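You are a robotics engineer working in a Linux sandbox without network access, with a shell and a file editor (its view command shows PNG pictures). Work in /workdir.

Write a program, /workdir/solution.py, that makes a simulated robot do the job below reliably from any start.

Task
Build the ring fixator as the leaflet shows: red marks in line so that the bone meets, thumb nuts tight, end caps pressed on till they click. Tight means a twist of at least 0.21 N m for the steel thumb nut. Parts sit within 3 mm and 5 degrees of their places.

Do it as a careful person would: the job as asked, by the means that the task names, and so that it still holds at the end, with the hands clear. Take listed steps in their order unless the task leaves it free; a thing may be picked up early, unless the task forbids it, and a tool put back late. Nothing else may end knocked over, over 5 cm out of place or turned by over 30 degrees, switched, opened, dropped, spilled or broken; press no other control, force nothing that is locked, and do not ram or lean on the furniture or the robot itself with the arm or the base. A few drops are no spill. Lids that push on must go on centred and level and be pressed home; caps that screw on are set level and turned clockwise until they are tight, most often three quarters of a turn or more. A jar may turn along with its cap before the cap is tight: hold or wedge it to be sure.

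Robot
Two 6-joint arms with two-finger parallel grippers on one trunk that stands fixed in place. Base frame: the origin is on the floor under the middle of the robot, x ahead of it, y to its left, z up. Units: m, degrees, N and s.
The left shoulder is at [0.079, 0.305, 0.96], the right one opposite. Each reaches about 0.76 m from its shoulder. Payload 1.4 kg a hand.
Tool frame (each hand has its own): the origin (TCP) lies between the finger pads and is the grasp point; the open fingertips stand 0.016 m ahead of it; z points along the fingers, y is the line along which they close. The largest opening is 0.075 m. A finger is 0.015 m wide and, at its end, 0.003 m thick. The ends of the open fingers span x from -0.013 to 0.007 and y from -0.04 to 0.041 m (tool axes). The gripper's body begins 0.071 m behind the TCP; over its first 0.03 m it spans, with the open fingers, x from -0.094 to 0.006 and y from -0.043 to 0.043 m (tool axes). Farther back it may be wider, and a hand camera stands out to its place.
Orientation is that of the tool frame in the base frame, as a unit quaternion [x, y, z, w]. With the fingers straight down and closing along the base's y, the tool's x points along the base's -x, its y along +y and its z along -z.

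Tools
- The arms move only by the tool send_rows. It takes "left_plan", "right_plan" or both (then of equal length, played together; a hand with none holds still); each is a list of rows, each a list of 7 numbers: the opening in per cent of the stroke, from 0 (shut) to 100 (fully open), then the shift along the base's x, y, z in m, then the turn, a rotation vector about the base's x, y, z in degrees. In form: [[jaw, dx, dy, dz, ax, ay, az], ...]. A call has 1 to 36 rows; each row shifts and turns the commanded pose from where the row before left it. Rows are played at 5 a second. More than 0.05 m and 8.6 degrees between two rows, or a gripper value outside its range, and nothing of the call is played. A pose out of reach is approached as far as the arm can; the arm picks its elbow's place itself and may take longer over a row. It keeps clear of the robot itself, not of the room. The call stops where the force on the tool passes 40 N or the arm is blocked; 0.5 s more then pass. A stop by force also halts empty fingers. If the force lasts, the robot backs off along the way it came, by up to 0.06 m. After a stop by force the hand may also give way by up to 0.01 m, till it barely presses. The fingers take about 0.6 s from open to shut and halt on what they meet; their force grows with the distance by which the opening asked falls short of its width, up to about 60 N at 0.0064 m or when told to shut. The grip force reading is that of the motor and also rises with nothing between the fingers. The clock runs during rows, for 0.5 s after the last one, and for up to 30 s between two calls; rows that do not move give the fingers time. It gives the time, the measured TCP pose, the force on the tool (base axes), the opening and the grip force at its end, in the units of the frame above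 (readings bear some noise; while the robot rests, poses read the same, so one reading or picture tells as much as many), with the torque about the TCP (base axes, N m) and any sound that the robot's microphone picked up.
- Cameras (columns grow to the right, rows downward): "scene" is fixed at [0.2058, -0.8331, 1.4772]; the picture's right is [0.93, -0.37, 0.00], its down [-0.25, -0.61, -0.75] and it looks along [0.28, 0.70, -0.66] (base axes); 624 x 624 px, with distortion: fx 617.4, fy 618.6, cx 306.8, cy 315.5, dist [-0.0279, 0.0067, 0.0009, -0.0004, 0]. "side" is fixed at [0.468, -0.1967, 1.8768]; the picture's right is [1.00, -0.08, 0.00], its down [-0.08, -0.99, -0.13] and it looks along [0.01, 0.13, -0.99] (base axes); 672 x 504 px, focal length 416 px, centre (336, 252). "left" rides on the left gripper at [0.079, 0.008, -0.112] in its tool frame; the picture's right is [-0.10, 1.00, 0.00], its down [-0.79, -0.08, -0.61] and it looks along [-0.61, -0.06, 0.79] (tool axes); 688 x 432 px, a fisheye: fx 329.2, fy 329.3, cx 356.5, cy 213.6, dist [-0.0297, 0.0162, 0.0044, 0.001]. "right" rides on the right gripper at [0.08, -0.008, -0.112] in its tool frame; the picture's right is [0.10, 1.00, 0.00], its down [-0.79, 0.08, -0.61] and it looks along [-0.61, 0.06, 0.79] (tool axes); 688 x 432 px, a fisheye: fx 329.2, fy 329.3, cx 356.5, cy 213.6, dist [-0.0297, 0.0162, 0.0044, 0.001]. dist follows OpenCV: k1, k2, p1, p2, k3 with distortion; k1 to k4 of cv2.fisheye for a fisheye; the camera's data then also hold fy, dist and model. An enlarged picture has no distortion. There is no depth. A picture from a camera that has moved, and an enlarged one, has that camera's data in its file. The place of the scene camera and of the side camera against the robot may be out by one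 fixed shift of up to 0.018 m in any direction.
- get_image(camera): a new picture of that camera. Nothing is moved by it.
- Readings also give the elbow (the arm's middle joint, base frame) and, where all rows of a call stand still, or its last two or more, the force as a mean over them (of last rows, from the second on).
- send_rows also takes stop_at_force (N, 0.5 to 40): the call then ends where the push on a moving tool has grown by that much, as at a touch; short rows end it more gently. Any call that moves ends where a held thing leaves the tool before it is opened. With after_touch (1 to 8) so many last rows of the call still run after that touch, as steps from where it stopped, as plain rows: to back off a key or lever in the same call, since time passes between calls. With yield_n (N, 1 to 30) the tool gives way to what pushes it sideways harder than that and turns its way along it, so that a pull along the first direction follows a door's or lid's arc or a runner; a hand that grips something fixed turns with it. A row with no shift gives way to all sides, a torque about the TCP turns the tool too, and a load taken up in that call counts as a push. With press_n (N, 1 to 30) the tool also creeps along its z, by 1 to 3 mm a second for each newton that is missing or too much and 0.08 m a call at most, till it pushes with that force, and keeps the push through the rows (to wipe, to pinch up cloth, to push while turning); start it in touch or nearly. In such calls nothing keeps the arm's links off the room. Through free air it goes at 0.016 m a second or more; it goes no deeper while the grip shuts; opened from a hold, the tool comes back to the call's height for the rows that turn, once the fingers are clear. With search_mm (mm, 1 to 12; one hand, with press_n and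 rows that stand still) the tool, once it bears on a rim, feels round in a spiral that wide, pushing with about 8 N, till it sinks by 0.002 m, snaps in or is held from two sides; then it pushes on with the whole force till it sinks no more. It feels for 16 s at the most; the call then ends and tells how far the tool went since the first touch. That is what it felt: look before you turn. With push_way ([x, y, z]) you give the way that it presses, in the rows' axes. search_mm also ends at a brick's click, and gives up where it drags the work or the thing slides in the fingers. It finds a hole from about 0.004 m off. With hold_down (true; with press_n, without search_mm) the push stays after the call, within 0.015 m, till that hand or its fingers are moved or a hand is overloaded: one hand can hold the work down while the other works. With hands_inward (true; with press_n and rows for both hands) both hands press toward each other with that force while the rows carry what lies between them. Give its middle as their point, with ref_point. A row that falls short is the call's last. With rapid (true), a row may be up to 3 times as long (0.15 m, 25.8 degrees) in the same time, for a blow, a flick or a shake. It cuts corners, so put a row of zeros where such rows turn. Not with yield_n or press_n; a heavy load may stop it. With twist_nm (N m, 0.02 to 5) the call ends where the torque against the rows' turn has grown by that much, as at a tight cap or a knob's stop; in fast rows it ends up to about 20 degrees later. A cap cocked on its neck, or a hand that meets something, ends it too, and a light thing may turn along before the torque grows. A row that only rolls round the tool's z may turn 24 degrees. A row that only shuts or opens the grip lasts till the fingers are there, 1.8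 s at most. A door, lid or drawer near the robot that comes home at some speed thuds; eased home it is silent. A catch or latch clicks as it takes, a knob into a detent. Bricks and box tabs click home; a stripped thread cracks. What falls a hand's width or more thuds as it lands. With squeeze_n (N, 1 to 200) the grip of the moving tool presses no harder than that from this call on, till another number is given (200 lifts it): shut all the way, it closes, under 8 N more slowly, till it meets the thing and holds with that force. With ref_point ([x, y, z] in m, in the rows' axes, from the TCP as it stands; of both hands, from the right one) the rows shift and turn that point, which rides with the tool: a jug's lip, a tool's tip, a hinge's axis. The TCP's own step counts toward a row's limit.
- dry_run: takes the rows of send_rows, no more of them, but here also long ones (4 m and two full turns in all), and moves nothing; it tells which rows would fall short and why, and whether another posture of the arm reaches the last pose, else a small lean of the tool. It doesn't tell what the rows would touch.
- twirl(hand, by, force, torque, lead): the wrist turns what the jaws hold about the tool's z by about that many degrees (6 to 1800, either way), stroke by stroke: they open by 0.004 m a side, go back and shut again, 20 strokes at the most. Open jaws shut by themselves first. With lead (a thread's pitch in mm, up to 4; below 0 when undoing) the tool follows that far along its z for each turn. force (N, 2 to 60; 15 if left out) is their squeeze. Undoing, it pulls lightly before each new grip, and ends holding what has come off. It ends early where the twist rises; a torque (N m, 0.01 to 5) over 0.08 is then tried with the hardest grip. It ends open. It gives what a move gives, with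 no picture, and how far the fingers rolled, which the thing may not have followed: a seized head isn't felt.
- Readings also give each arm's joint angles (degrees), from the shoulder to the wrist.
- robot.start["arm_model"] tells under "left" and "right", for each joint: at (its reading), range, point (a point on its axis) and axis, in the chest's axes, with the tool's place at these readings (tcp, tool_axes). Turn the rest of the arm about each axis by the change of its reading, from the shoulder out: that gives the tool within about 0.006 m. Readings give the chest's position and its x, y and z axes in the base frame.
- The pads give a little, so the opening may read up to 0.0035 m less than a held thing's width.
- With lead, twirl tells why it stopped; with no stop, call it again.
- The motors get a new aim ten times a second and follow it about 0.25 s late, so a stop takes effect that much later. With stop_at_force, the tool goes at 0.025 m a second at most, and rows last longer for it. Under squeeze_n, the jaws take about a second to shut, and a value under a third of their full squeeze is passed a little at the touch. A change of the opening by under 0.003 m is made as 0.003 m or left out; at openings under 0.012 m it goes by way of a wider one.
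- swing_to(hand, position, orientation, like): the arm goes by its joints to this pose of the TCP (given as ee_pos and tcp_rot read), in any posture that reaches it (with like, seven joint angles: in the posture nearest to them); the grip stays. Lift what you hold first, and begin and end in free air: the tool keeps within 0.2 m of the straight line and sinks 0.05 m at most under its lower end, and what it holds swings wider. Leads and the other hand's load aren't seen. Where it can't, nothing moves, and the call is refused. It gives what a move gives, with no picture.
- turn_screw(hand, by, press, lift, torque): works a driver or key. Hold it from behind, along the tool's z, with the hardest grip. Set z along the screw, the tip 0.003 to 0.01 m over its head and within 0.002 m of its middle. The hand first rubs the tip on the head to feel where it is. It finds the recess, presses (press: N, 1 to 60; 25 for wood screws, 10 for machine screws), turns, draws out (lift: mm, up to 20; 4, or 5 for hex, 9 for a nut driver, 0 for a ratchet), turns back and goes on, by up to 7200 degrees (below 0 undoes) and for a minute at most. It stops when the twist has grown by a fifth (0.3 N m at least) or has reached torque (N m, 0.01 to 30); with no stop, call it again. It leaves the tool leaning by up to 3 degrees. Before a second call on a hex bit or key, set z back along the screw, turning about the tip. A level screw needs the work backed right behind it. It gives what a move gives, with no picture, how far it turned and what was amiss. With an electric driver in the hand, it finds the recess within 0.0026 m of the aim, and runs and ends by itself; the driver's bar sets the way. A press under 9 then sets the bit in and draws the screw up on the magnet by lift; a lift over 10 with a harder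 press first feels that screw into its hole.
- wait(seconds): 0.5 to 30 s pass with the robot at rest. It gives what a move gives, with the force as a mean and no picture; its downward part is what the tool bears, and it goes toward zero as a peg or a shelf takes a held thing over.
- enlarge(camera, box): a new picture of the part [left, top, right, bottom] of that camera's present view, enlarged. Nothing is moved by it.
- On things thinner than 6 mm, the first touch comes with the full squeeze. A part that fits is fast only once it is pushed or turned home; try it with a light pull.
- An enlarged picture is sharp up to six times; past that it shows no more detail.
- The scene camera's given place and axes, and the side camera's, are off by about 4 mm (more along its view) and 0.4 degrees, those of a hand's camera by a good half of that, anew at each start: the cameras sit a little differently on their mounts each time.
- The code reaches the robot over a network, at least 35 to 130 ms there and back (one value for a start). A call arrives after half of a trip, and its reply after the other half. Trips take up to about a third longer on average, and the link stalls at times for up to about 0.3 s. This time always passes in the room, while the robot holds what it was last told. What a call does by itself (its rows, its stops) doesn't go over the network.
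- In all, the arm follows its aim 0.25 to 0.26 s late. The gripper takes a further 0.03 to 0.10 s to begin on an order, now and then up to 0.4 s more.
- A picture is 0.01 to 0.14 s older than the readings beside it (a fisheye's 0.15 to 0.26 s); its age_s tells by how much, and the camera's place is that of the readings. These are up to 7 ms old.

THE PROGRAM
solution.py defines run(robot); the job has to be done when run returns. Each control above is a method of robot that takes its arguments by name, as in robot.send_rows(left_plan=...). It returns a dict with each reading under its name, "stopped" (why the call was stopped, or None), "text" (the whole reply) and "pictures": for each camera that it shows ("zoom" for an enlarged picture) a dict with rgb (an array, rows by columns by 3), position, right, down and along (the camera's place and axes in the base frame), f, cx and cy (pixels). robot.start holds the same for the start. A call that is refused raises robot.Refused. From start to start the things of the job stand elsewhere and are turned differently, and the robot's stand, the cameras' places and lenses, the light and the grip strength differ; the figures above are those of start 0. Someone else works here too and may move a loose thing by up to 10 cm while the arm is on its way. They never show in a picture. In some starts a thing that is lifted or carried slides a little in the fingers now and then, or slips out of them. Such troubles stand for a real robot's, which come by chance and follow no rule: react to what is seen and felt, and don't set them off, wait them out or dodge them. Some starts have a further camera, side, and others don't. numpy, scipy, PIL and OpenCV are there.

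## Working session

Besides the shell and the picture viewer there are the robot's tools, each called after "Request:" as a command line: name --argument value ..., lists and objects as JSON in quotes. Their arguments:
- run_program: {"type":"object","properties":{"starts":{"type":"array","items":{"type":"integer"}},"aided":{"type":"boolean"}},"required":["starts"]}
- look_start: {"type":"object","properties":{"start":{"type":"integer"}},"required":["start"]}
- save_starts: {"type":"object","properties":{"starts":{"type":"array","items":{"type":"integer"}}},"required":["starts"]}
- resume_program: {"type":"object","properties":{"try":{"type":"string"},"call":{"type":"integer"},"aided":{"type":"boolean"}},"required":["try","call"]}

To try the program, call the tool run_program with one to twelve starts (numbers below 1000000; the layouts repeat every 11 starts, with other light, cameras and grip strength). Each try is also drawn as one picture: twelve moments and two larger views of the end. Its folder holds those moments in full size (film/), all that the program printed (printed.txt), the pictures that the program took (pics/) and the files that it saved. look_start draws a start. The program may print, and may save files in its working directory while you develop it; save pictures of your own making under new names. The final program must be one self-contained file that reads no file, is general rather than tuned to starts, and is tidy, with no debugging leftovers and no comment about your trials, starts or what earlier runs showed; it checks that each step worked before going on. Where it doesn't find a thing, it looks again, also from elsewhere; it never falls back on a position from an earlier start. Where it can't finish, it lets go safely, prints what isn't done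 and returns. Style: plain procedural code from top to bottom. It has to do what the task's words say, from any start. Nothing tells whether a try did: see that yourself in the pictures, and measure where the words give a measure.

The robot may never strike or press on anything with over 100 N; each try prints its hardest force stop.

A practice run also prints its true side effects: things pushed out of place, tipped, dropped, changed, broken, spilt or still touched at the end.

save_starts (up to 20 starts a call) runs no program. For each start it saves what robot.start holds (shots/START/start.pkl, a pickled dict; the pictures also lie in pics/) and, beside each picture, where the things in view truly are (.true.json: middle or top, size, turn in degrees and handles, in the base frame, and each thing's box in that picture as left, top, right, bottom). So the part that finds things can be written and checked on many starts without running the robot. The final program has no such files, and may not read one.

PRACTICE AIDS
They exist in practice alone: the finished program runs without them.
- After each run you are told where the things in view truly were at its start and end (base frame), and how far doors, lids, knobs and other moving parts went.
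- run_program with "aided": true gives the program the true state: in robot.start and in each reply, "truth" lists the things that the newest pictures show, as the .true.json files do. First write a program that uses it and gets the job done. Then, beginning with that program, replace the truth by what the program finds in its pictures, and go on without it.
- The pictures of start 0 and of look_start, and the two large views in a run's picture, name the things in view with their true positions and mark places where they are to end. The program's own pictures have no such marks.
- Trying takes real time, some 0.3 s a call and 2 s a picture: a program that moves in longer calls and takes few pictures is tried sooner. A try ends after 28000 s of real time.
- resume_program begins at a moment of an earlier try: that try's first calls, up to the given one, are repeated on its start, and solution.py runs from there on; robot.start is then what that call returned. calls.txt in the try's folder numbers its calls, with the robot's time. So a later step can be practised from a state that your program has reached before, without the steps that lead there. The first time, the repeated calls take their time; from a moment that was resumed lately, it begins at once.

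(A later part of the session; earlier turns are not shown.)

```bash
cd /workdir && cat src/65_find.py src/66_survey.py
```

```text
# ---------------------------------------------------------------- finding the base and learning the arms' errors

def view_pose(target, heading, steep, distance, below, roll=0.0):
    """A tool pose from which the camera looks down at target at that steepness and sees it so far below the fingers."""
    R = grip_pose(np.zeros(3), heading, (90 - steep + below - 37.6) * DEG)[:3, :3] @ turns(2, roll * DEG)
    eye = target - distance * polar(np.cos(steep * DEG), heading, -np.sin(steep * DEG))
    return pose(R, eye - R @ [0.079, 0, -0.112])


def bearing(arm, p):
    return np.arctan2(*(p - arm['root'])[1::-1])


def find_view(job, arm, target, heading, steep, distance, below=16, roll=0):
    """A pose for looking at target, as near to the one asked as the arm allows, or None."""
    aside = wrap(heading - bearing(arm, target))
    changes = itertools.product((0, 0.2, 0.4, 0.7, 1), (0, -6, 6, -12, 12, -18, 18, -24, 24), np.arange(0, 0.25, 0.025))
    for k, more, back in sorted(changes, key=lambda c: 0.5 * c[0] * abs(aside) / DEG + abs(c[1]) + 250 * c[2]):
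        view = view_pose(target, heading - k * aside, np.clip(steep + more, 16, 80), distance + back, below, roll)
        lift = headroom(job, arm, view)
        if lift < 0.07 and leeway(arm, shifted(view, UP * lift)) > 7 * DEG:
            return shifted(view, UP * lift)
    return None


def look_at(job, arm, *view):
    T = find_view(job, arm, *view)
    try:
        if T is not None:
            travel(job, arm, T)
    except Mishap:
        return False
    return T is not None


def round_scores(field, colour, cell, radii, band):
    """At each place of a top view: how well circles of these radii meet its edges, times the colour's share of the band between two radii."""
    x, y = np.meshgrid(*[np.arange(-(n := int(max(radii) / cell) + 5), n + 1) * cell] * 2)
    r, a = np.hypot(x, y), np.arctan2(y, x)
    rims = sum(np.exp(-0.5 * ((r - s) / (1.25 * cell)) ** 2) for s in radii)
    band = np.float32((r >= band[0]) & (r < band[1]))
    edges = sum(cv2.filter2D(field[..., i], -1, np.float32(rims * f(2 * a) / rims.sum())) for i, f in enumerate((np.cos, np.sin)))
    return edges * cv2.filter2D(np.float32(colour), -1, band / band.sum())


def ring_guesses(pic, colour, planes, half, scales):
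    """Rings of that colour on these planes, the likeliest first: the poses of their upper faces, turned by their red marks."""
    eye, guesses = pic['pose'][:3, 3], []
    for plane in planes:
        X, view, seen = face_view(pic, plane, half, 0.002)
        names = colour_names(view)
        field = edge_field(view, 0.02) * cv2.erode(np.uint8(seen), np.ones((5, 5)))[..., None]
        for scale in scales:
            scores = round_scores(field, names[colour] & seen, 0.002, (0.05 * scale, 0.07 * scale), 0.06 * scale + np.array([-0.007, 0.007]))
            middle = X[np.unravel_index(scores.argmax(), scores.shape)]
            mark = X[names['red'] & seen & (np.abs(np.linalg.norm(X - middle, axis=2) - scale * 0.06) < 0.012)]
            if scores.max() > 0.2 and len(mark) >= 8:
                away = (middle - np.median(mark, axis=0)) @ plane[:3, :3]
                guesses.append((scores.max(), pose(plane[:3, :3] @ turns(2, np.arctan2(away[1], away[0])), eye + (middle - eye) / scale)))
    return [T for _, T in sorted(guesses, key=lambda guess: -guess[0])]


def base_outline(base):
    return apply(base, np.vstack([polar(0.085, np.arange(8) * np.pi / 4, 0.02), RODS + UP * ROD_TOP]))


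def sight_base(pic, guesses, least):
    """The bare base's pose as this picture shows it, or None if less than that share of its edges is met."""
    best, reach = (None, least), min(50, int(pic['f'] / 13))
    halves = [half for half in (24, 16, 12, 12, 8, 8, 5, 3, 2, 2) if half < reach / 2]
    for guess in guesses:
        found, _ = slide(pic, guess, base_edges, reach, (0.96, 0.98, 1, 1.02, 1.04), 2.5)
        best = max(best, fit([pic], found, base_edges, [0.01] * 3 + [0.05] * 3, halves), key=lambda found: found[1])
        if best[1] > 0.8:
            break
    return best[0]


def base_guesses(pic, near, half):
    plane = upright(np.r_[near[:2], TABLE_GUESS + BASE_RING_Z])
    return [shifted(ring, -UP * BASE_RING_Z) for ring in ring_guesses(pic, 'grey', [plane], half, np.linspace(0.88, 1.12, 7))]


def learn_errors(job, arm, sightings, base_is_known):
    """Fits the arm's errors, and if need be the base's place, to sightings: (reading, slack, base in the camera's axes)."""
    guess = job['base']

    def base_of(x):
        return guess if base_is_known else guess @ upright(x[25:28], x[28])

    def misses(x):
        rows = []
        for read, slack, seen in sightings:
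            trial = dict(arm, errors=x[:25], slack=slack)
            rows.append(untwist(inv(true_pose(trial, read)) @ base_of(x) @ inv(seen) @ inv(mount(trial))))
        rows = np.array(rows) / ([0.0003] * 3 + [0.0015] * 3)
        rows /= (1 + (rows ** 2).sum(1, keepdims=True) / 60) ** 0.25
        return np.r_[rows.ravel(), (x[:25] - ERROR_MEAN) / ERROR_SPREAD, x[25:] / 0.1]

    x = least_squares(misses, np.r_[arm['errors'], np.zeros(4)], x_scale=0.001, max_nfev=15).x
    arm['errors'], job['base'] = x[:25], base_of(x)
    job['table'] = job['base'][2, 3]


def search_base(job, arm):
    """Looks over the table until the base shows, and gives its rough pose as the hand's camera has it."""
    for (steep, distance), (x, y) in itertools.product(((55, 0.44), (45, 0.36)), BASE_LOOKS):
        target = np.array([x, y, TABLE_GUESS + BASE_RING_Z])
        if look_at(job, arm, target, 0.6 * bearing(arm, target), steep, distance):
            pic = photo(job, arm)
            found = sight_base(pic, base_guesses(pic, target, 0.36), 0.7)
            if found is not None:
                return upright(found[:3, 3], yaw_of(found))
    raise Unfinished('the base is not in sight')


def calibrate(job, arm):
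    """Looks at the base from all sides, and learns from that where the hand and its camera truly are."""
    base_is_known, sightings = job['base'] is not None, []
    if not base_is_known:
        job['base'] = search_base(job, arm)
    for aside, steep, distance, below, roll in CALIBRATION_VIEWS:
        target = apply(job['base'], UP * 0.06)
        if not look_at(job, arm, target, bearing(arm, target) + aside * DEG, steep, distance, below, roll):
            continue
        guesses = (base_guesses(photo(job, arm), target, 0.16) if len(sightings) < 2 else []) + [job['base']]
        pic = photo(job, arm, base_outline(guesses[0]))
        found = sight_base(pic, guesses, 0.6)
        if found is not None:
            sightings.append((pic['read'], arm['slack'], inv(pic['pose']) @ found))
            learn_errors(job, arm, sightings, base_is_known)
    if len(sightings) < 5:
        raise Unfinished('the base could not be seen well enough')
    arm['doubt'] = 0.012


# ---------------------------------------------------------------- finding the parts

def outline_of(T, r, z0, z1):
    return apply(T, np.vstack([polar(r, np.arange(8) * np.pi / 4, z) for z in (z0, z1)]))


def free_turn(kind, spread):
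    return spread if 'ring' in kind or kind == 'thumb nut' else 1e-4


def colour_share(pic, kind, T):
    """How much of what should be a part's top and side has its colour."""
    part = PARTS[kind]
    if 'ring' in kind:
        X = polar(0.066, np.arange(36) * np.pi / 18, RING_T)
    else:
        toward = np.arctan2(*apply(inv(T), pic['pose'][:3, 3])[1::-1])
        X = polar((part['r'] + part['bore']) / 2, toward + np.linspace(-1.5, 1.5, 12), part['height'] - 0.003 * (kind == 'end cap'))
        if part['colour'] != 'pale':
            X = np.vstack([X, polar(part['r'], toward, np.linspace(0.003, part['height'] - 0.003, 12))])
    uv = project(pic, apply(T, X))
    shown = inside(pic, uv) & (sample(pic['covered'], uv) == 0)
    return (colour_names(sample(pic['soft'], uv))[part['colour']] & shown).sum() / max(shown.sum(), 6)


def in_full_view(pic, edges, T):
    return len(image_edges(pic, inv(pic['pose']) @ T, edges)[0]) / len(edges(apply(inv(T), pic['pose'][:3, 3]))[0])


def best_places(scores, floor, count):
    peaks = np.argwhere((scores == cv2.dilate(scores, np.ones((15, 15)))) & (scores > floor))
    return sorted(map(tuple, peaks), key=lambda peak: -scores[peak])[:count]


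def standing_guesses(job, pic, kind, centre, half):
    """Places at which a small part of this kind may be standing; each place is given as a list of poses."""
    part, cell = PARTS[kind], 0.0008
    top = part['height'] - 0.003 * (kind == 'end cap')
    X, view, seen = face_view(pic, upright(np.r_[centre[:2], job['table'] + TRAY_T + top]), half, cell)
    field = edge_field(view, 0.012) * cv2.erode(np.uint8(seen), np.ones((5, 5)))[..., None]
    radii = (part['r'], part['bore']) if part['bore'] else (part['r'],)
    scores = round_scores(field, colour_names(view)[part['colour']] & seen, cell, radii, (part['bore'] + 0.001, part['r'] - 0.001))
    places = [upright(X[peak] - UP * top) for peak in best_places(scores, 0.15, 8)]
    return [[T, upside_down(kind, T)] if kind == 'end cap' and job['failed'] else [T] for T in places]


def lying_guesses(job, pic, kind, centre, half):
    """Places at which a coloured part of this kind may be lying on its side."""
    part, cell = PARTS[kind], 0.001
    X, view, seen = face_view(pic, upright(np.r_[centre[:2], job['table'] + 0.7 * TRAY_T + part['r']]), half, cell)
    colour = np.float32(colour_names(view)[part['colour'].replace('dark', 'black')] & seen)
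    x, y = np.meshgrid(*[np.arange(-45, 46) * cell] * 2)
    headings, scores = np.arange(24) * np.pi / 24, []
    for a in headings:
        beyond = np.maximum(np.abs(x * np.cos(a) + y * np.sin(a)) - part['height'] / 2, np.abs(y * np.cos(a) - x * np.sin(a)) - part['r'])
        body, rim = np.float32(beyond < -0.0005), np.float32((beyond > 0.003) & (beyond < 0.008))
        scores.append(cv2.filter2D(colour, -1, body / body.sum() - rim / rim.sum()))
    scores, guesses = np.array(scores), []
    for peak in best_places(scores.max(0), 0.45, 6):
        likely = np.arange(24) * np.pi / 12 if kind == 'end cap' else [headings[scores[:, peak[0], peak[1]].argmax()]]
        guesses.append([leaning(X[peak], np.pi / 2, a) @ upright(-UP * part['height'] / 2) for a in likely])
    return guesses


def tipped_ring_guesses(job, pic, kind, centre, half):
    """Places at which a ring of this kind may be lying aslant."""
    X, view, seen = face_view(pic, upright(np.r_[centre[:2], job['table'] + 0.035]), half, 0.003)
    coloured = X[colour_names(view)[PARTS[kind]['colour']] & seen]
    if len(coloured) < 300:
        return []
    planes = [leaning(np.median(coloured, axis=0), lean * DEG, a * DEG) for lean in (10, 20, 30) for a in range(0, 360, 600 // lean)]
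    return [[T @ upright(-UP * RING_T)] for T in ring_guesses(pic, PARTS[kind]['colour'], planes, 0.11, (1,))[:3]]


def variants(kind, T):
    """Poses near T from which to try a part's model: a thumb nut's teeth may be anywhere, and a toppled spacer lies less surely."""
    if kind == 'thumb nut':
        return [T @ upright([0, 0, 0], k * TOOTH / 4) for k in range(4)]
    middle, angles = UP * PARTS[kind]['height'] / 2, (0, -7 * DEG, 7 * DEG) if 'spacer' in kind and not is_plumb(T) else (0,)
    return [T @ pose(rotv([a, b, 0]), middle) @ upright(-middle) for a, b in itertools.product(angles, repeat=2)]


def fit_part(pic, kind, T, spread, halves):
    """Fits a part's model; a ring's is tried at other turns too, since its rims fit at any."""
    edges = part_edges(kind)
    fits = [fit([pic], T, edges, spread, halves)]
    if 'ring' in kind:
        turned = [fits[0][0] @ upright([0, 0, 0], a * DEG) for a in np.arange(-7, 7.5, 0.5)]
        fits.append(fit([pic], max(turned, key=lambda T: agreement(pic, T, edges)), edges, spread, (5, 3, 2, 2)))
    return max(fits, key=lambda found: found[1])


def match(pic, kind, guesses, pixels, spread):
    """Lays a part's model on the picture near the best of the guesses: its pose there, and the share of its edges that are met."""
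    edges, standing = part_edges(kind), is_plumb(guesses[0])
    starts = [start for T in guesses for start in variants(kind, T)]
    scales = 1 + np.linspace(-1, 1, 7) * min(0.06, 2 * spread / np.linalg.norm(starts[0][:3, 3] - pic['pose'][:3, 3]))
    T, _ = max((slide(pic, T, edges, int(min(pixels, 110)), scales) for T in starts), key=lambda found: found[1])
    lean = 0.1 if not standing else 0.03 if 'ring' in kind else 0.01
    halves = (8, 5, 5, 3, 2, 2) if standing else (16, 12, 8, 8, 5, 5, 3, 2, 2)
    T, share = fit_part(pic, kind, T, [spread] * 3 + [lean, lean, free_turn(kind, 0.05)], halves)
    return upright(T[:3, 3], yaw_of(T)) if is_upright(T) else T, share


def middle_of(kind, T):
    return apply(T, UP * (0 if 'ring' in kind else PARTS[kind]['height'] / 2))


def recognise(pic, kind, guesses):
    """The thing that the picture shows near one of these poses, or None."""
    lying = guesses[0][2, 2] < 0.5
    T, share = match(pic, kind, guesses, 12, 0.004 if lying else 0.002)
    if share < (0.58 if lying else 0.72) or colour_share(pic, kind, T) < 0.6:
        return None
    whole = in_full_view(pic, part_edges(kind), T) > (0.6 if 'ring' in kind else 0.99 if lying else 0.9)
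    if 'ring' not in kind:
        ray = middle_of(kind, T) - pic['pose'][:3, 3]
        T = shifted(T, ray * (middle_of(kind, guesses[0]) - middle_of(kind, T))[2] / ray[2])
    return dict(kind=kind, pose=T, share=share - 0.15 * lying, whole=whole, placed=False, rod=None, fast='rest' not in PARTS[kind])


def spot(job, pic, centre, half):
    """The loose parts within half of centre that this picture shows; toppled ones are looked for once something has gone wrong."""
    things, found = [], []
    if job['failed']:
        cover(pic, [outline_of(job['base'], 0.075, 0, ROD_TOP)])
    for kind, part in PARTS.items():
        if 'ring' in kind:
            top = upright(np.r_[centre[:2], job['table'] + STAND_TOP + RING_T])
            guesses = [[shifted(T, -UP * RING_T)] for T in ring_guesses(pic, part['colour'], [top], half + 0.07, (1,))]
            guesses += tipped_ring_guesses(job, pic, kind, centre, half + 0.07) if job['failed'] else []
        else:
            guesses = standing_guesses(job, pic, kind, centre, half)
            guesses += lying_guesses(job, pic, kind, centre, half) if job['failed'] and part['colour'] != 'pale' else []
        things += [thing for poses in guesses if (thing := recognise(pic, kind, poses))]
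    taken = dict(pic, covered=np.zeros_like(pic['covered']))
    for thing in sorted(things, key=lambda thing: -thing['share'] - ('ring' in thing['kind'])):
        if not sample(taken['covered'], project(pic, middle_of(thing['kind'], thing['pose'])[None])).any():
            cover(taken, blocks_of(thing['kind'], thing['pose']))
            found += [thing] * int(thing['whole'])
    return found


def bare_spots(job, pic, centre):
    """Those of the spots round which this picture shows nothing but the table's top."""
    X, view, seen = face_view(pic, upright(np.r_[centre[:2], job['table']]), 0.2, 0.002)
    steps = np.linalg.norm(cv2.morphologyEx(cv2.GaussianBlur(view, (0, 0), 1), cv2.MORPH_GRADIENT, np.ones((3, 3))), axis=2)
    usual = np.median(view[seen], axis=0) if seen.any() else np.ones(3)
    plain = seen & (steps < 0.045) & (np.linalg.norm(view / np.linalg.norm(view, axis=2)[..., None] - unit(usual), axis=2) < 0.035)
    room = 0.002 * cv2.distanceTransform(np.pad(np.uint8(plain), 1), cv2.DIST_L2, 5)[1:-1, 1:-1]
    places = X[room > 0.032][:, :2]
    return {spot for spot in SPOTS if (np.abs(places - spot).max(1) < 0.002).any()}


def loose(job, kind):
    return [thing for thing in job['things'] if thing['kind'] == kind and not thing['placed']]


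def missing(job, kind):
    return (1 if 'ring' in kind else 3) - sum(thing['kind'] == kind for thing in job['things'])


def forget(job, things):
    job['things'] = [thing for thing in job['things'] if not any(thing is other for other in things)]


def clash(a, b):
    """Whether two sightings would have their parts in each other's way."""
    A, B = (apply(t['pose'], np.linspace(0, UP * PARTS[t['kind']]['height'] * ('ring' not in t['kind']), 9)) for t in (a, b))
    return np.linalg.norm((A[:, None] - B)[..., :2], axis=2).min() < 0.7 * (PARTS[a['kind']]['r'] + PARTS[b['kind']]['r'])


def note_place(job, thing):
    """Notes where a part has been; under an upright ring there is a stand, and in an upright spacer there may be a peg."""
    T = thing['pose']
    job['used'].append(upright(middle_of(thing['kind'], T)))
    for name, word, reach in (('stands', 'ring', 0.04), ('pegs', 'spacer', 0.01)):
        if word in thing['kind'] and is_upright(T):
            job[name] = [other for other in job[name] if apart(other, T) > reach] + [T]


def remember(job, thing):
    """Adds a loose part to those known, unless likelier ones have its place or make up the number."""
    kind, middle = thing['kind'], upright(middle_of(thing['kind'], thing['pose']))
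    rivals = [other for other in job['things'] if not other['placed'] and clash(other, thing)]
    if missing(job, kind) == 0 and not any(other['kind'] == kind for other in rivals):
        rivals += sorted(loose(job, kind), key=lambda other: other['share'])[:1] or [thing]
    doubt = 0.1 * sum(apart(T, middle) < 0.035 for T in job['failed'])
    if apart(job['base'], middle) > 0.08 and thing['share'] - doubt > 0.35 and all(other['share'] < thing['share'] for other in rivals):
        forget(job, rivals)
        job['things'].append(thing)
        note_place(job, thing)


def all_known(job):
    return not any(missing(job, kind) for kind in PARTS)


def look_over(job, place, aside, steep):
    for arm in sorted(job['arms'].values(), key=lambda arm: arm['side'] * (job['base'][1, 3] - place[1])):
        if look_at(job, arm, place, bearing(arm, place) + aside * DEG * arm['side'], steep, 0.34):
            pic = photo(job, arm, outline_of(upright(place), 0.13, -0.02, 0.02), 0)
            job['bare'] |= bare_spots(job, pic, place)
            for thing in spot(job, pic, place, 0.16):
                remember(job, thing)
            return


def survey(job, near):
    """Looks over the table, the nearest places first and then from other sides, until all parts are accounted for."""
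    for aside, steep, places in SURVEY_ROUNDS:
        tiles = [np.array([x, job['base'][1, 3] + side * y, job['table'] + 0.02]) for x, y in places for side in (1, -1)]
        while tiles and not all_known(job):
            near = tiles.pop(int(np.argmin([np.hypot(*(tile - near)[:2]) for tile in tiles])))
            look_over(job, near, aside, steep)


def look_again(job, near):
    """Forgets the loose parts round that place, unless just measured, and looks for them there from all sides and then elsewhere."""
    forget(job, [thing for thing in job['things'] if not (thing.pop('measured', False) or thing['placed']) and apart(thing['pose'], near) < 0.1])
    for i, (aside, steep) in enumerate(CLOSE_LOOKS):
        if i < 2 or not all_known(job):
            look_over(job, np.r_[near[:2, 3], job['table'] + 0.02], aside, steep)
    survey(job, near[:3, 3])
```

```bash
cd /workdir && cat src/70_handle.py
```

```text
# ---------------------------------------------------------------- picking up

def blocks_of(kind, T):
    """A part as convex blocks, a little larger than it is."""
    part = PARTS[kind]
    if 'ring' not in kind:
        return [outline_of(T, part['r'] + 0.002, -0.001, part['height'])]
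    cuts = [[polar(r, a, z) for r in (0.0485, 0.072) for z in (-0.0005, RING_T + 0.0005)] for a in np.arange(25) * np.pi / 12]
    return [apply(T, a + b) for a, b in zip(cuts, cuts[1:])] + [outline_of(T, part['width'] / 2 + 0.002, -part['hang'], part['height'])]


def picture_of(job, arm, kind, T, margin):
    part = PARTS[kind]
    return photo(job, arm, outline_of(T, part['r'] + margin, -margin, part['height'] + margin))


def is_hidden(job, thing, eye):
    """Whether other things stand between the eye and most of this part."""
    points, blocked = obstacles(job, thing), []
    for p in apply(thing['pose'], np.linspace(0, UP * PARTS[thing['kind']]['height'], 5)):
        along = (points - p)[:, :2] @ (eye - p)[:2] / ((eye - p)[:2] ** 2).sum()
        off = points - p - along[:, None] * (eye - p)
        blocked.append(((along > 0) & (along < 1) & (np.hypot(*off[:, :2].T) < 0.004) & (off[:, 2] > 0)).any())
    return np.mean(blocked) > 0.5


def locate(job, arm, thing, margin):
    """Measures a part's pose anew, if it is within margin of where it was last seen and nothing hides it."""
    kind, T = thing['kind'], thing['pose']
    pic = picture_of(job, arm, kind, T, margin)
    T, share = match(pic, kind, [T], pic['f'] * margin / np.linalg.norm(T[:3, 3] - pic['pose'][:3, 3]), 0.005)
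    if share >= (0.6 if is_upright(T) else 0.5) and colour_share(pic, kind, T) >= (0.5 if share < 0.85 else 0.2):
        thing.update(pose=T, share=1.0)
    elif not is_hidden(job, thing, pic['pose'][:3, 3]):
        raise Unseen('the %s is not where it was' % kind)


def check_hold(job, arm):
    """Measures how the part sits in the fingers, in which it may have slid or turned."""
    kind, held = arm['load']['kind'], arm['held']
    pic = picture_of(job, arm, kind, tool(arm) @ held, 0.009)
    pic['covered'][:] = 0
    cover(pic, [apply(pic['tool'], b) for b in gripper_blocks(arm['opening'] - 0.003)[:-1]])
    best, (rolls, enough) = (None, 0.55), (range(-9, 10, 3), 0.8) if 'ring' in kind else ([0], 0.88)
    for pitch, roll in sorted(itertools.product(range(-16, 17, 4), rolls), key=np.linalg.norm):
        T = pic['tool'] @ upright(GRIP_POINT) @ twist([0, 0, 0, 0, pitch * DEG, roll * DEG]) @ upright(-GRIP_POINT) @ held
        T, _ = slide(pic, T, part_edges(kind), int(pic['f'] * 0.09), (0.98, 0.99, 1, 1.01, 1.02))
        T, share = fit_part(pic, kind, T, [0.002] * 3 + [0.03, 0.03, free_turn(kind, 0.05)], (8, 8, 5, 3, 2, 2))
        best = max(best, (T, share - 0.004 * np.hypot(pitch, roll)), key=lambda found: found[1])
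        if share > enough:
            break
    if best[0] is None:
        raise Unseen('the %s does not show in the fingers' % kind)
    arm['held'] = inv(pic['tool']) @ best[0]


def check_room(job, way, known):
    """Sees whether the hand can still get at a part that has turned out not to be at its known pose."""
    thing = way['thing']
    kind, part, T = thing['kind'], PARTS[thing['kind']], thing['pose']
    T = shifted(T, UP * max(0, job['table'] - outline_of(T, part['r'], 0, part['height'])[:, 2].min()))
    if np.linalg.norm(untwist(inv(known) @ T)[:5] * [1, 1, 1, 0.05, 0.05]) > 0.007:
        costs = gripping_costs(job, way['arm'], kind, lowered(T, way['lower']), way['tilt'], obstacles(job, thing))
        if costs[np.abs(HEADINGS - way['pick']) < (4 if is_plumb(known) else 20) * DEG].min() == np.inf:
            thing.update(pose=T, measured=True)
            raise Mishap('the %s has been shifted' % kind)


def grasp(job, way, gape=GAPE):
    """Takes hold of a part, after a look from above it and another from between the fingers."""
    def target():
        return grip_on(kind, lowered(thing['pose'], way['lower']), way['pick'], way['tilt'])

    arm, thing, kind = way['arm'], way['thing'], way['thing']['kind']
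    part, job['site'] = PARTS[kind], thing['pose']
    arm['jaw'] = part['width'] + gape + 0.006
    travel(job, arm, shifted(target(), UP * 0.04))
    locate(job, arm, thing, 0.018)
    check_room(job, way, job['site'])
    arm['jaw'] = part['width'] + gape
    straddle(job, arm, target())
    with contextlib.suppress(Unseen):
        locate(job, arm, thing, 0.005)
    if np.linalg.norm(apply(tool(arm), GRIP_POINT) - apply(target(), GRIP_POINT)) > 0.0018:
        settle(job, arm, target(), 0.001, 0.001)
    held = inv(tool(arm)) @ thing['pose']
    held[1, 3] -= apply(held, UP * (part['grip'] - way['lower']))[1]
    set_jaw(job, arm, 0, 1, squeeze_n=200)
    if abs(arm['opening'] + 0.0017 - part['width']) > 0.005:
        raise Mishap('the fingers did not close on the %s' % kind)
    arm.update(held=held, load=thing)


def pick_up(job, way):
    arm, thing = way['arm'], way['thing']
    thing['pose'] = way['start']
    grasp(job, way)
    note_place(job, thing)
    glide(job, arm, shifted(tool(arm), UP * (0.025 + PARTS[thing['kind']]['hang'])), 0.012, rest=0)


def held_at(arm, T, heading):
    """The pose T for the held part; any but a ring is spun about its own axis to give the hand that heading."""
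    if 'ring' in arm['load']['kind']:
        return T
    wanted, given = polar(1, heading + np.pi / 2) @ T[:3, :3], arm['held'][1, :3]
    return T @ upright([0, 0, 0], np.arctan2(wanted[1], wanted[0]) - np.arctan2(given[1], given[0]))


def let_go(job, arm, width):
    """Eases the hand's push, opens and goes up."""
    T = tool(arm)
    glide(job, arm, T, rest=0)
    arm.update(held=None, load=None)
    set_jaw(job, arm, width, 4)
    rise = max(0.01, job['table'] + ROD_TOP + 0.025 - T[2, 3]) if apart(T, job['base']) < 0.1 else 0.03
    glide(job, arm, shifted(T, UP * rise), 0.015, rest=0)


# ---------------------------------------------------------------- putting on the rods

def rods_edges(job):
    """The model of what still shows of the rods."""
    tops = [max([BASE_RING_Z] + [PARTS[t['kind']]['seat'] + (RING_T if t['rod'] is None else PARTS[t['kind']]['height'])
                                for t in job['things'] if t['placed'] and t['rod'] in (None, rod)]) for rod in range(3)]
    return combined([lambda eye, p=p, top=top: rod_edges(eye, p, top) for p, top in zip(RODS, tops) if top < ROD_TOP - 0.005], bone_of(job))


def bone_of(job):
    """Radius and top of the bone as far as it is built."""
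    rings = [PARTS[t['kind']] for t in job['things'] if t['placed'] and t['rod'] is None]
    return max([(0.012, BASE_RING_Z + 0.012)] + [(part['width'] / 2, part['seat'] + part['height']) for part in rings])


def frame_edges(job):
    """The model of the fixator's top storey: the last ring, what sits on it, and the rods."""
    placed = [t for t in job['things'] if t['placed']]
    floor = max([BASE_RING_Z - RING_T] + [PARTS[t['kind']]['seat'] for t in placed if t['rod'] is None])
    models = [raised(ring_edges, UP * floor), rods_edges(job)]
    for t in placed:
        if PARTS[t['kind']]['seat'] > floor and t['kind'] != 'thumb nut':
            models.append(raised(part_edges(t['kind']), RODS[t['rod']] + UP * PARTS[t['kind']]['seat']))
    return combined(models, bone_of(job))


def sight_frame(job, pic):
    """The fixator's pose as this picture has it, or None."""
    frame, spread = frame_edges(job), [0.003] * 3 + [0.002] * 3
    starts = job['base'], slide(pic, job['base'], frame, 30, (0.99, 1, 1.01))[0]
    T, share = max((fit([pic], T, frame, spread, (8, 5, 3, 2)) for T in starts), key=lambda found: found[1])
    T, _ = fit([pic], T, rods_edges(job), [0.0005] * 3 + [0.002] * 3, (3, 2, 2))
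    return T if share > 0.5 else None


def line_up(job, way, rod):
    """Brings the held part just over the tip of its rod; gives the part's pose for when it is level with that tip."""
    arm, kind = way['arm'], way['thing']['kind']
    place = UP * ROD_TOP + (0 if rod is None else RODS[rod])
    mouth = held_at(arm, job['base'] @ upright(place), way['place'])
    on_base = inv(job['base']) @ mouth
    above = shifted(mouth, UP * 0.014) @ inv(arm['held'])
    if apart(tool(arm), above) > 0.02:
        travel(job, arm, above)
    else:
        glide(job, arm, above, rest=2)
    check_hold(job, arm)
    for _ in range(4):
        settle(job, arm, shifted(mouth, UP * 0.004) @ inv(arm['held']), 0.0008, 0.002, 3)
        with contextlib.suppress(Unseen):
            check_hold(job, arm)
        pic = photo(job, arm, apply(job['base'], np.vstack([RODS + UP * z for z in (0.13, ROD_TOP)])), 20)
        cover(pic, blocks_of(kind, pic['tool'] @ arm['held']))
        seen = sight_frame(job, pic)
        mouth = mouth if seen is None else seen @ on_base
        off = inv(mouth) @ tool(arm) @ arm['held']
        miss = np.hypot(*off[:2, 3]) + (rod is None) * 0.06 * abs(yaw_of(off))
        if miss < 0.0009:
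            break
    if miss > 0.004:
        raise Mishap('the %s cannot be brought over its place' % kind)
    return mouth


def depth_on(arm, mouth):
    """Where the held part is, seen from the rod's tip."""
    return (tool(arm) @ arm['held'])[:3, 3] - mouth[:3, 3]


def push_down(arm, mouth, d, force, sideways=0):
    return command(arm, shifted(mouth, d) @ inv(arm['held']), sideways - UP * force)


def find_hole(job, arm, mouth):
    """Presses the part lightly on the tip and, if need be, rubs it to and fro there until it sinks; tells whether it is on."""
    play(job, arm, [push_down(arm, mouth, UP * z, f) for z, f in ((0.002, 0), (0, 0), (-0.001, 0.6), (-0.001, 1.2), (-0.001, 1.8), (-0.001, 1.8))])
    d, rub = depth_on(arm, mouth), 0.5
    for k in range(16):
        if d[2] < -0.004 or np.hypot(*d[:2]) > 0.006:
            break
        goal = polar(0.0015 + 0.0001 * k, 0.76 * np.pi * k, d[2] - 0.001)
        toward = unit((goal - d) * [1, 1, 0])
        play(job, arm, [push_down(arm, mouth, d + s * (goal - d), 2.5, s * rub * toward) for s in (0.33, 0.67, 1, 1)])
        d = depth_on(arm, mouth)
        rub = np.clip(rub + 400 * (goal - d) @ toward, 0, 5)
    return d[2] < -0.004 and np.hypot(*d[:2]) < 0.006


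def slide_down(job, arm, mouth, depth):
    """Guides the part down its rod, step by step as it follows, and harder where it sticks."""
    line, stalls = depth_on(arm, mouth) * [1, 1, 0], 0
    while stalls < 3:
        z = depth_on(arm, mouth)[2]
        if z < 0.001 - depth:
            break
        step = min(0.016, depth + z)
        play(job, arm, [push_down(arm, mouth, line + UP * (z - k * step), 0.6 + stalls) for k in (0.25, 0.5, 0.75, 1)])
        stalls = stalls + 1 if z - depth_on(arm, mouth)[2] < 0.25 * step else 0


def put_on(job, way, rod):
    """Threads the held part on its rod, takes it down as far as the hand can go, and lets go once it is surely on."""
    arm, kind = way['arm'], way['thing']['kind']
    part = PARTS[kind]
    depth = ROD_TOP - part['seat'] - way['drop'] - part.get('rest', 0)
    for _ in range(4):
        mouth = line_up(job, way, rod)
        if find_hole(job, arm, mouth):
            slide_down(job, arm, mouth, depth)
            d = depth_on(arm, mouth)
            if -d[2] > min(depth - 0.004, 0.025) and np.hypot(*d[:2]) < 0.008:
                if kind == 'end cap':
                    way['thing']['fast'] = press_cap(job, arm, mouth)
                let_go(job, arm, part['width'] + EASE)
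                return
        glide(job, arm, shifted(tool(arm), UP * (0.012 - depth_on(arm, mouth)[2])), 0.008, rest=0)
    raise Mishap('the %s does not go on' % kind)


def height_on_rod(job, arm, kind, rod):
    """How far over its seat a part of this kind is on the rod, as the hand's camera shows it just now, or None."""
    part, edges = PARTS[kind], part_edges(kind)
    pic = photo(job, arm, outline_of(job['base'], 0.07, max(part['seat'] - 0.045, 0.02), ROD_TOP + 0.006), 10)
    seen = sight_frame(job, pic)
    seat = (job['base'] if seen is None else seen) @ inv(job['base']) @ seat_of(job, kind, rod)
    if rod is not None:
        pic = picture_of(job, arm, kind, seat, 0.012) if part['height'] < 0.02 else pic
    starts = [T for z in np.arange(0, ROD_TOP - part['seat'], 0.001) for T in variants(kind, shifted(seat, UP * z))]
    start = max(starts, key=lambda T: agreement(pic, T, edges))
    T, share = fit([pic], start, edges, [0.0004, 0.0004, 0.002, 0.005, 0.005, free_turn(kind, 0.03)], (5, 3, 2, 2))
    return T[2, 3] - seat[2, 3] if share > 0.55 and colour_share(pic, kind, T) > 0.5 else None


def inspect(job, arm, kind, rod, heading):
    """Looks, from several sides if need be, how far over its seat the part is on the rod; None if it is not there."""
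    target, heights = apply(seat_of(job, kind, rod), UP * PARTS[kind]['height'] / 2), []
    for aside, steep in ((0, 32), (35, 40), (-35, 40), (70, 30), (-70, 30)):
        if look_at(job, arm, target, heading + aside * DEG, steep, 0.24):
            z = height_on_rod(job, arm, kind, rod)
            heights += [] if z is None else [z]
            if heights and (heights[-1] < PARTS[kind].get('rest', 0) + 0.002 or len(heights) > 1):
                break
    return min(heights, default=None)


# ---------------------------------------------------------------- end caps and thumb nuts

def press_cap(job, arm, mouth):
    """Presses the held cap down, harder and harder, until it clicks."""
    force, arm['heard'] = 2, ''
    while force < 32 and not any(sound in arm['heard'] for sound in ('snap', 'click')):
        z = depth_on(arm, mouth)[2]
        play(job, arm, [push_down(arm, mouth, UP * z, force + more) for more in (1.5, 3, 3)])
        force += 3
    z = depth_on(arm, mouth)[2]
    play(job, arm, [push_down(arm, mouth, UP * z, f) for f in np.linspace(force, 0, 8)])
    return any(sound in arm['heard'] for sound in ('snap', 'click'))


def widest_swing(job, nut, rod):
    """The arm, its tilt and the first and last heading for the longest stroke round this nut."""
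    p, points, best = apply(seat_of(job, 'thumb nut', rod), UP * NUT_GRIP), obstacles(job, nut), (0,)
    for arm, tilt in itertools.product(job['arms'].values(), TILTS):
        free = lowest_grip(job, p, tilt, PARTS['thumb nut']['width'] + GAPE, points) <= p[2]
        free &= reach(job, arm, p, p + UP * 0.045, tilt) > 9 * DEG
        ends = np.flatnonzero(np.diff(np.r_[0, free & (np.abs(HEADINGS) < 125 * DEG), 0])).reshape(-1, 2)
        for i, j in ends:
            worth = HEADINGS[j - 1] - HEADINGS[i] - 0.5 * abs(tilt - 35 * DEG)
            if worth > best[0]:
                best = worth, arm, tilt, HEADINGS[j - 1] - 2 * DEG, HEADINGS[i] + 2 * DEG
    if best[0] < 20 * DEG:
        raise Unfinished('there is no room to turn the thumb nut')
    return best[1:]


def swing(job, arm, p, tilt, first, last, push=0.0, rest=0):
    """Turns the hand about the upright line through p, from one heading to the other."""
    headings = np.linspace(first, last, int(abs(last - first) / (8 * DEG)) + 2)[1:].tolist() + [last] * rest
    play(job, arm, [command(arm, grip_pose(p, heading, tilt), -UP * push) for heading in headings])


def stroke(job, arm, p, tilt, first, last, bears):
    """Turns the gripped nut, in small steps once it bears, until the twist is high enough; gives the heading reached and the twists felt."""
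    heading, twists = first, [0, 0]
    while heading > last + DEG and np.median(twists[-3:]) < AIM_NM:
        bears = bears or twists[-1] > SEATED_NM
        step = 4 * DEG if bears else (first - last) / np.ceil((first - last) / (45 * DEG))
        swing(job, arm, p, tilt, heading, max(heading - step, last), 1.5, 3 * bears)
        heading = max(heading - step, last)
        twists.append(arm['torque'][2])
    return heading, twists


def tighten(job, nut, rod):
    """Screws the nut down stroke by stroke, with the hardest grip once it bears, until it is tight."""
    part = PARTS['thumb nut']
    arm, tilt, first, last = widest_swing(job, nut, rod)
    arm['jaw'] = part['width'] + GAPE
    p, lowest = apply(nut['pose'], UP * NUT_GRIP), job['table'] + part['seat'] + NUT_GRIP
    travel(job, arm, grip_pose(p + UP * 0.035, first, tilt))
    straddle(job, arm, grip_pose(p, first, tilt))
    peaks, bears = [0], False
    for _ in range(int(9 * 2 * np.pi / (first - last)) + 6):
        set_jaw(job, arm, 0, 1, squeeze_n=200 if bears else 50)
        if abs(arm['opening'] + 0.0015 - part['width']) > 0.004:
            raise Mishap('the fingers did not close on the thumb nut')
        heading, twists = stroke(job, arm, p, tilt, first, last, bears)
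        peaks.append(max(np.median(twists[i:i + 3]) for i in range(len(twists) - 2)))
        if peaks[-1] >= AIM_NM or min(peaks[-3:]) >= TIGHT_NM:
            nut['fast'] = True
            let_go(job, arm, part['width'] + GAPE)
            return
        bears = max(peaks[-1], twists[-1]) > SEATED_NM
        arm['jaw'] = part['width'] + GAPE
        swing(job, arm, p, tilt, heading, heading, rest=2)
        p[2] = max(p[2] - PITCH * (first - last) / (2 * np.pi), lowest)
        swing(job, arm, p, tilt, heading, first, rest=1)
    raise Mishap('the thumb nut does not get tight')
```

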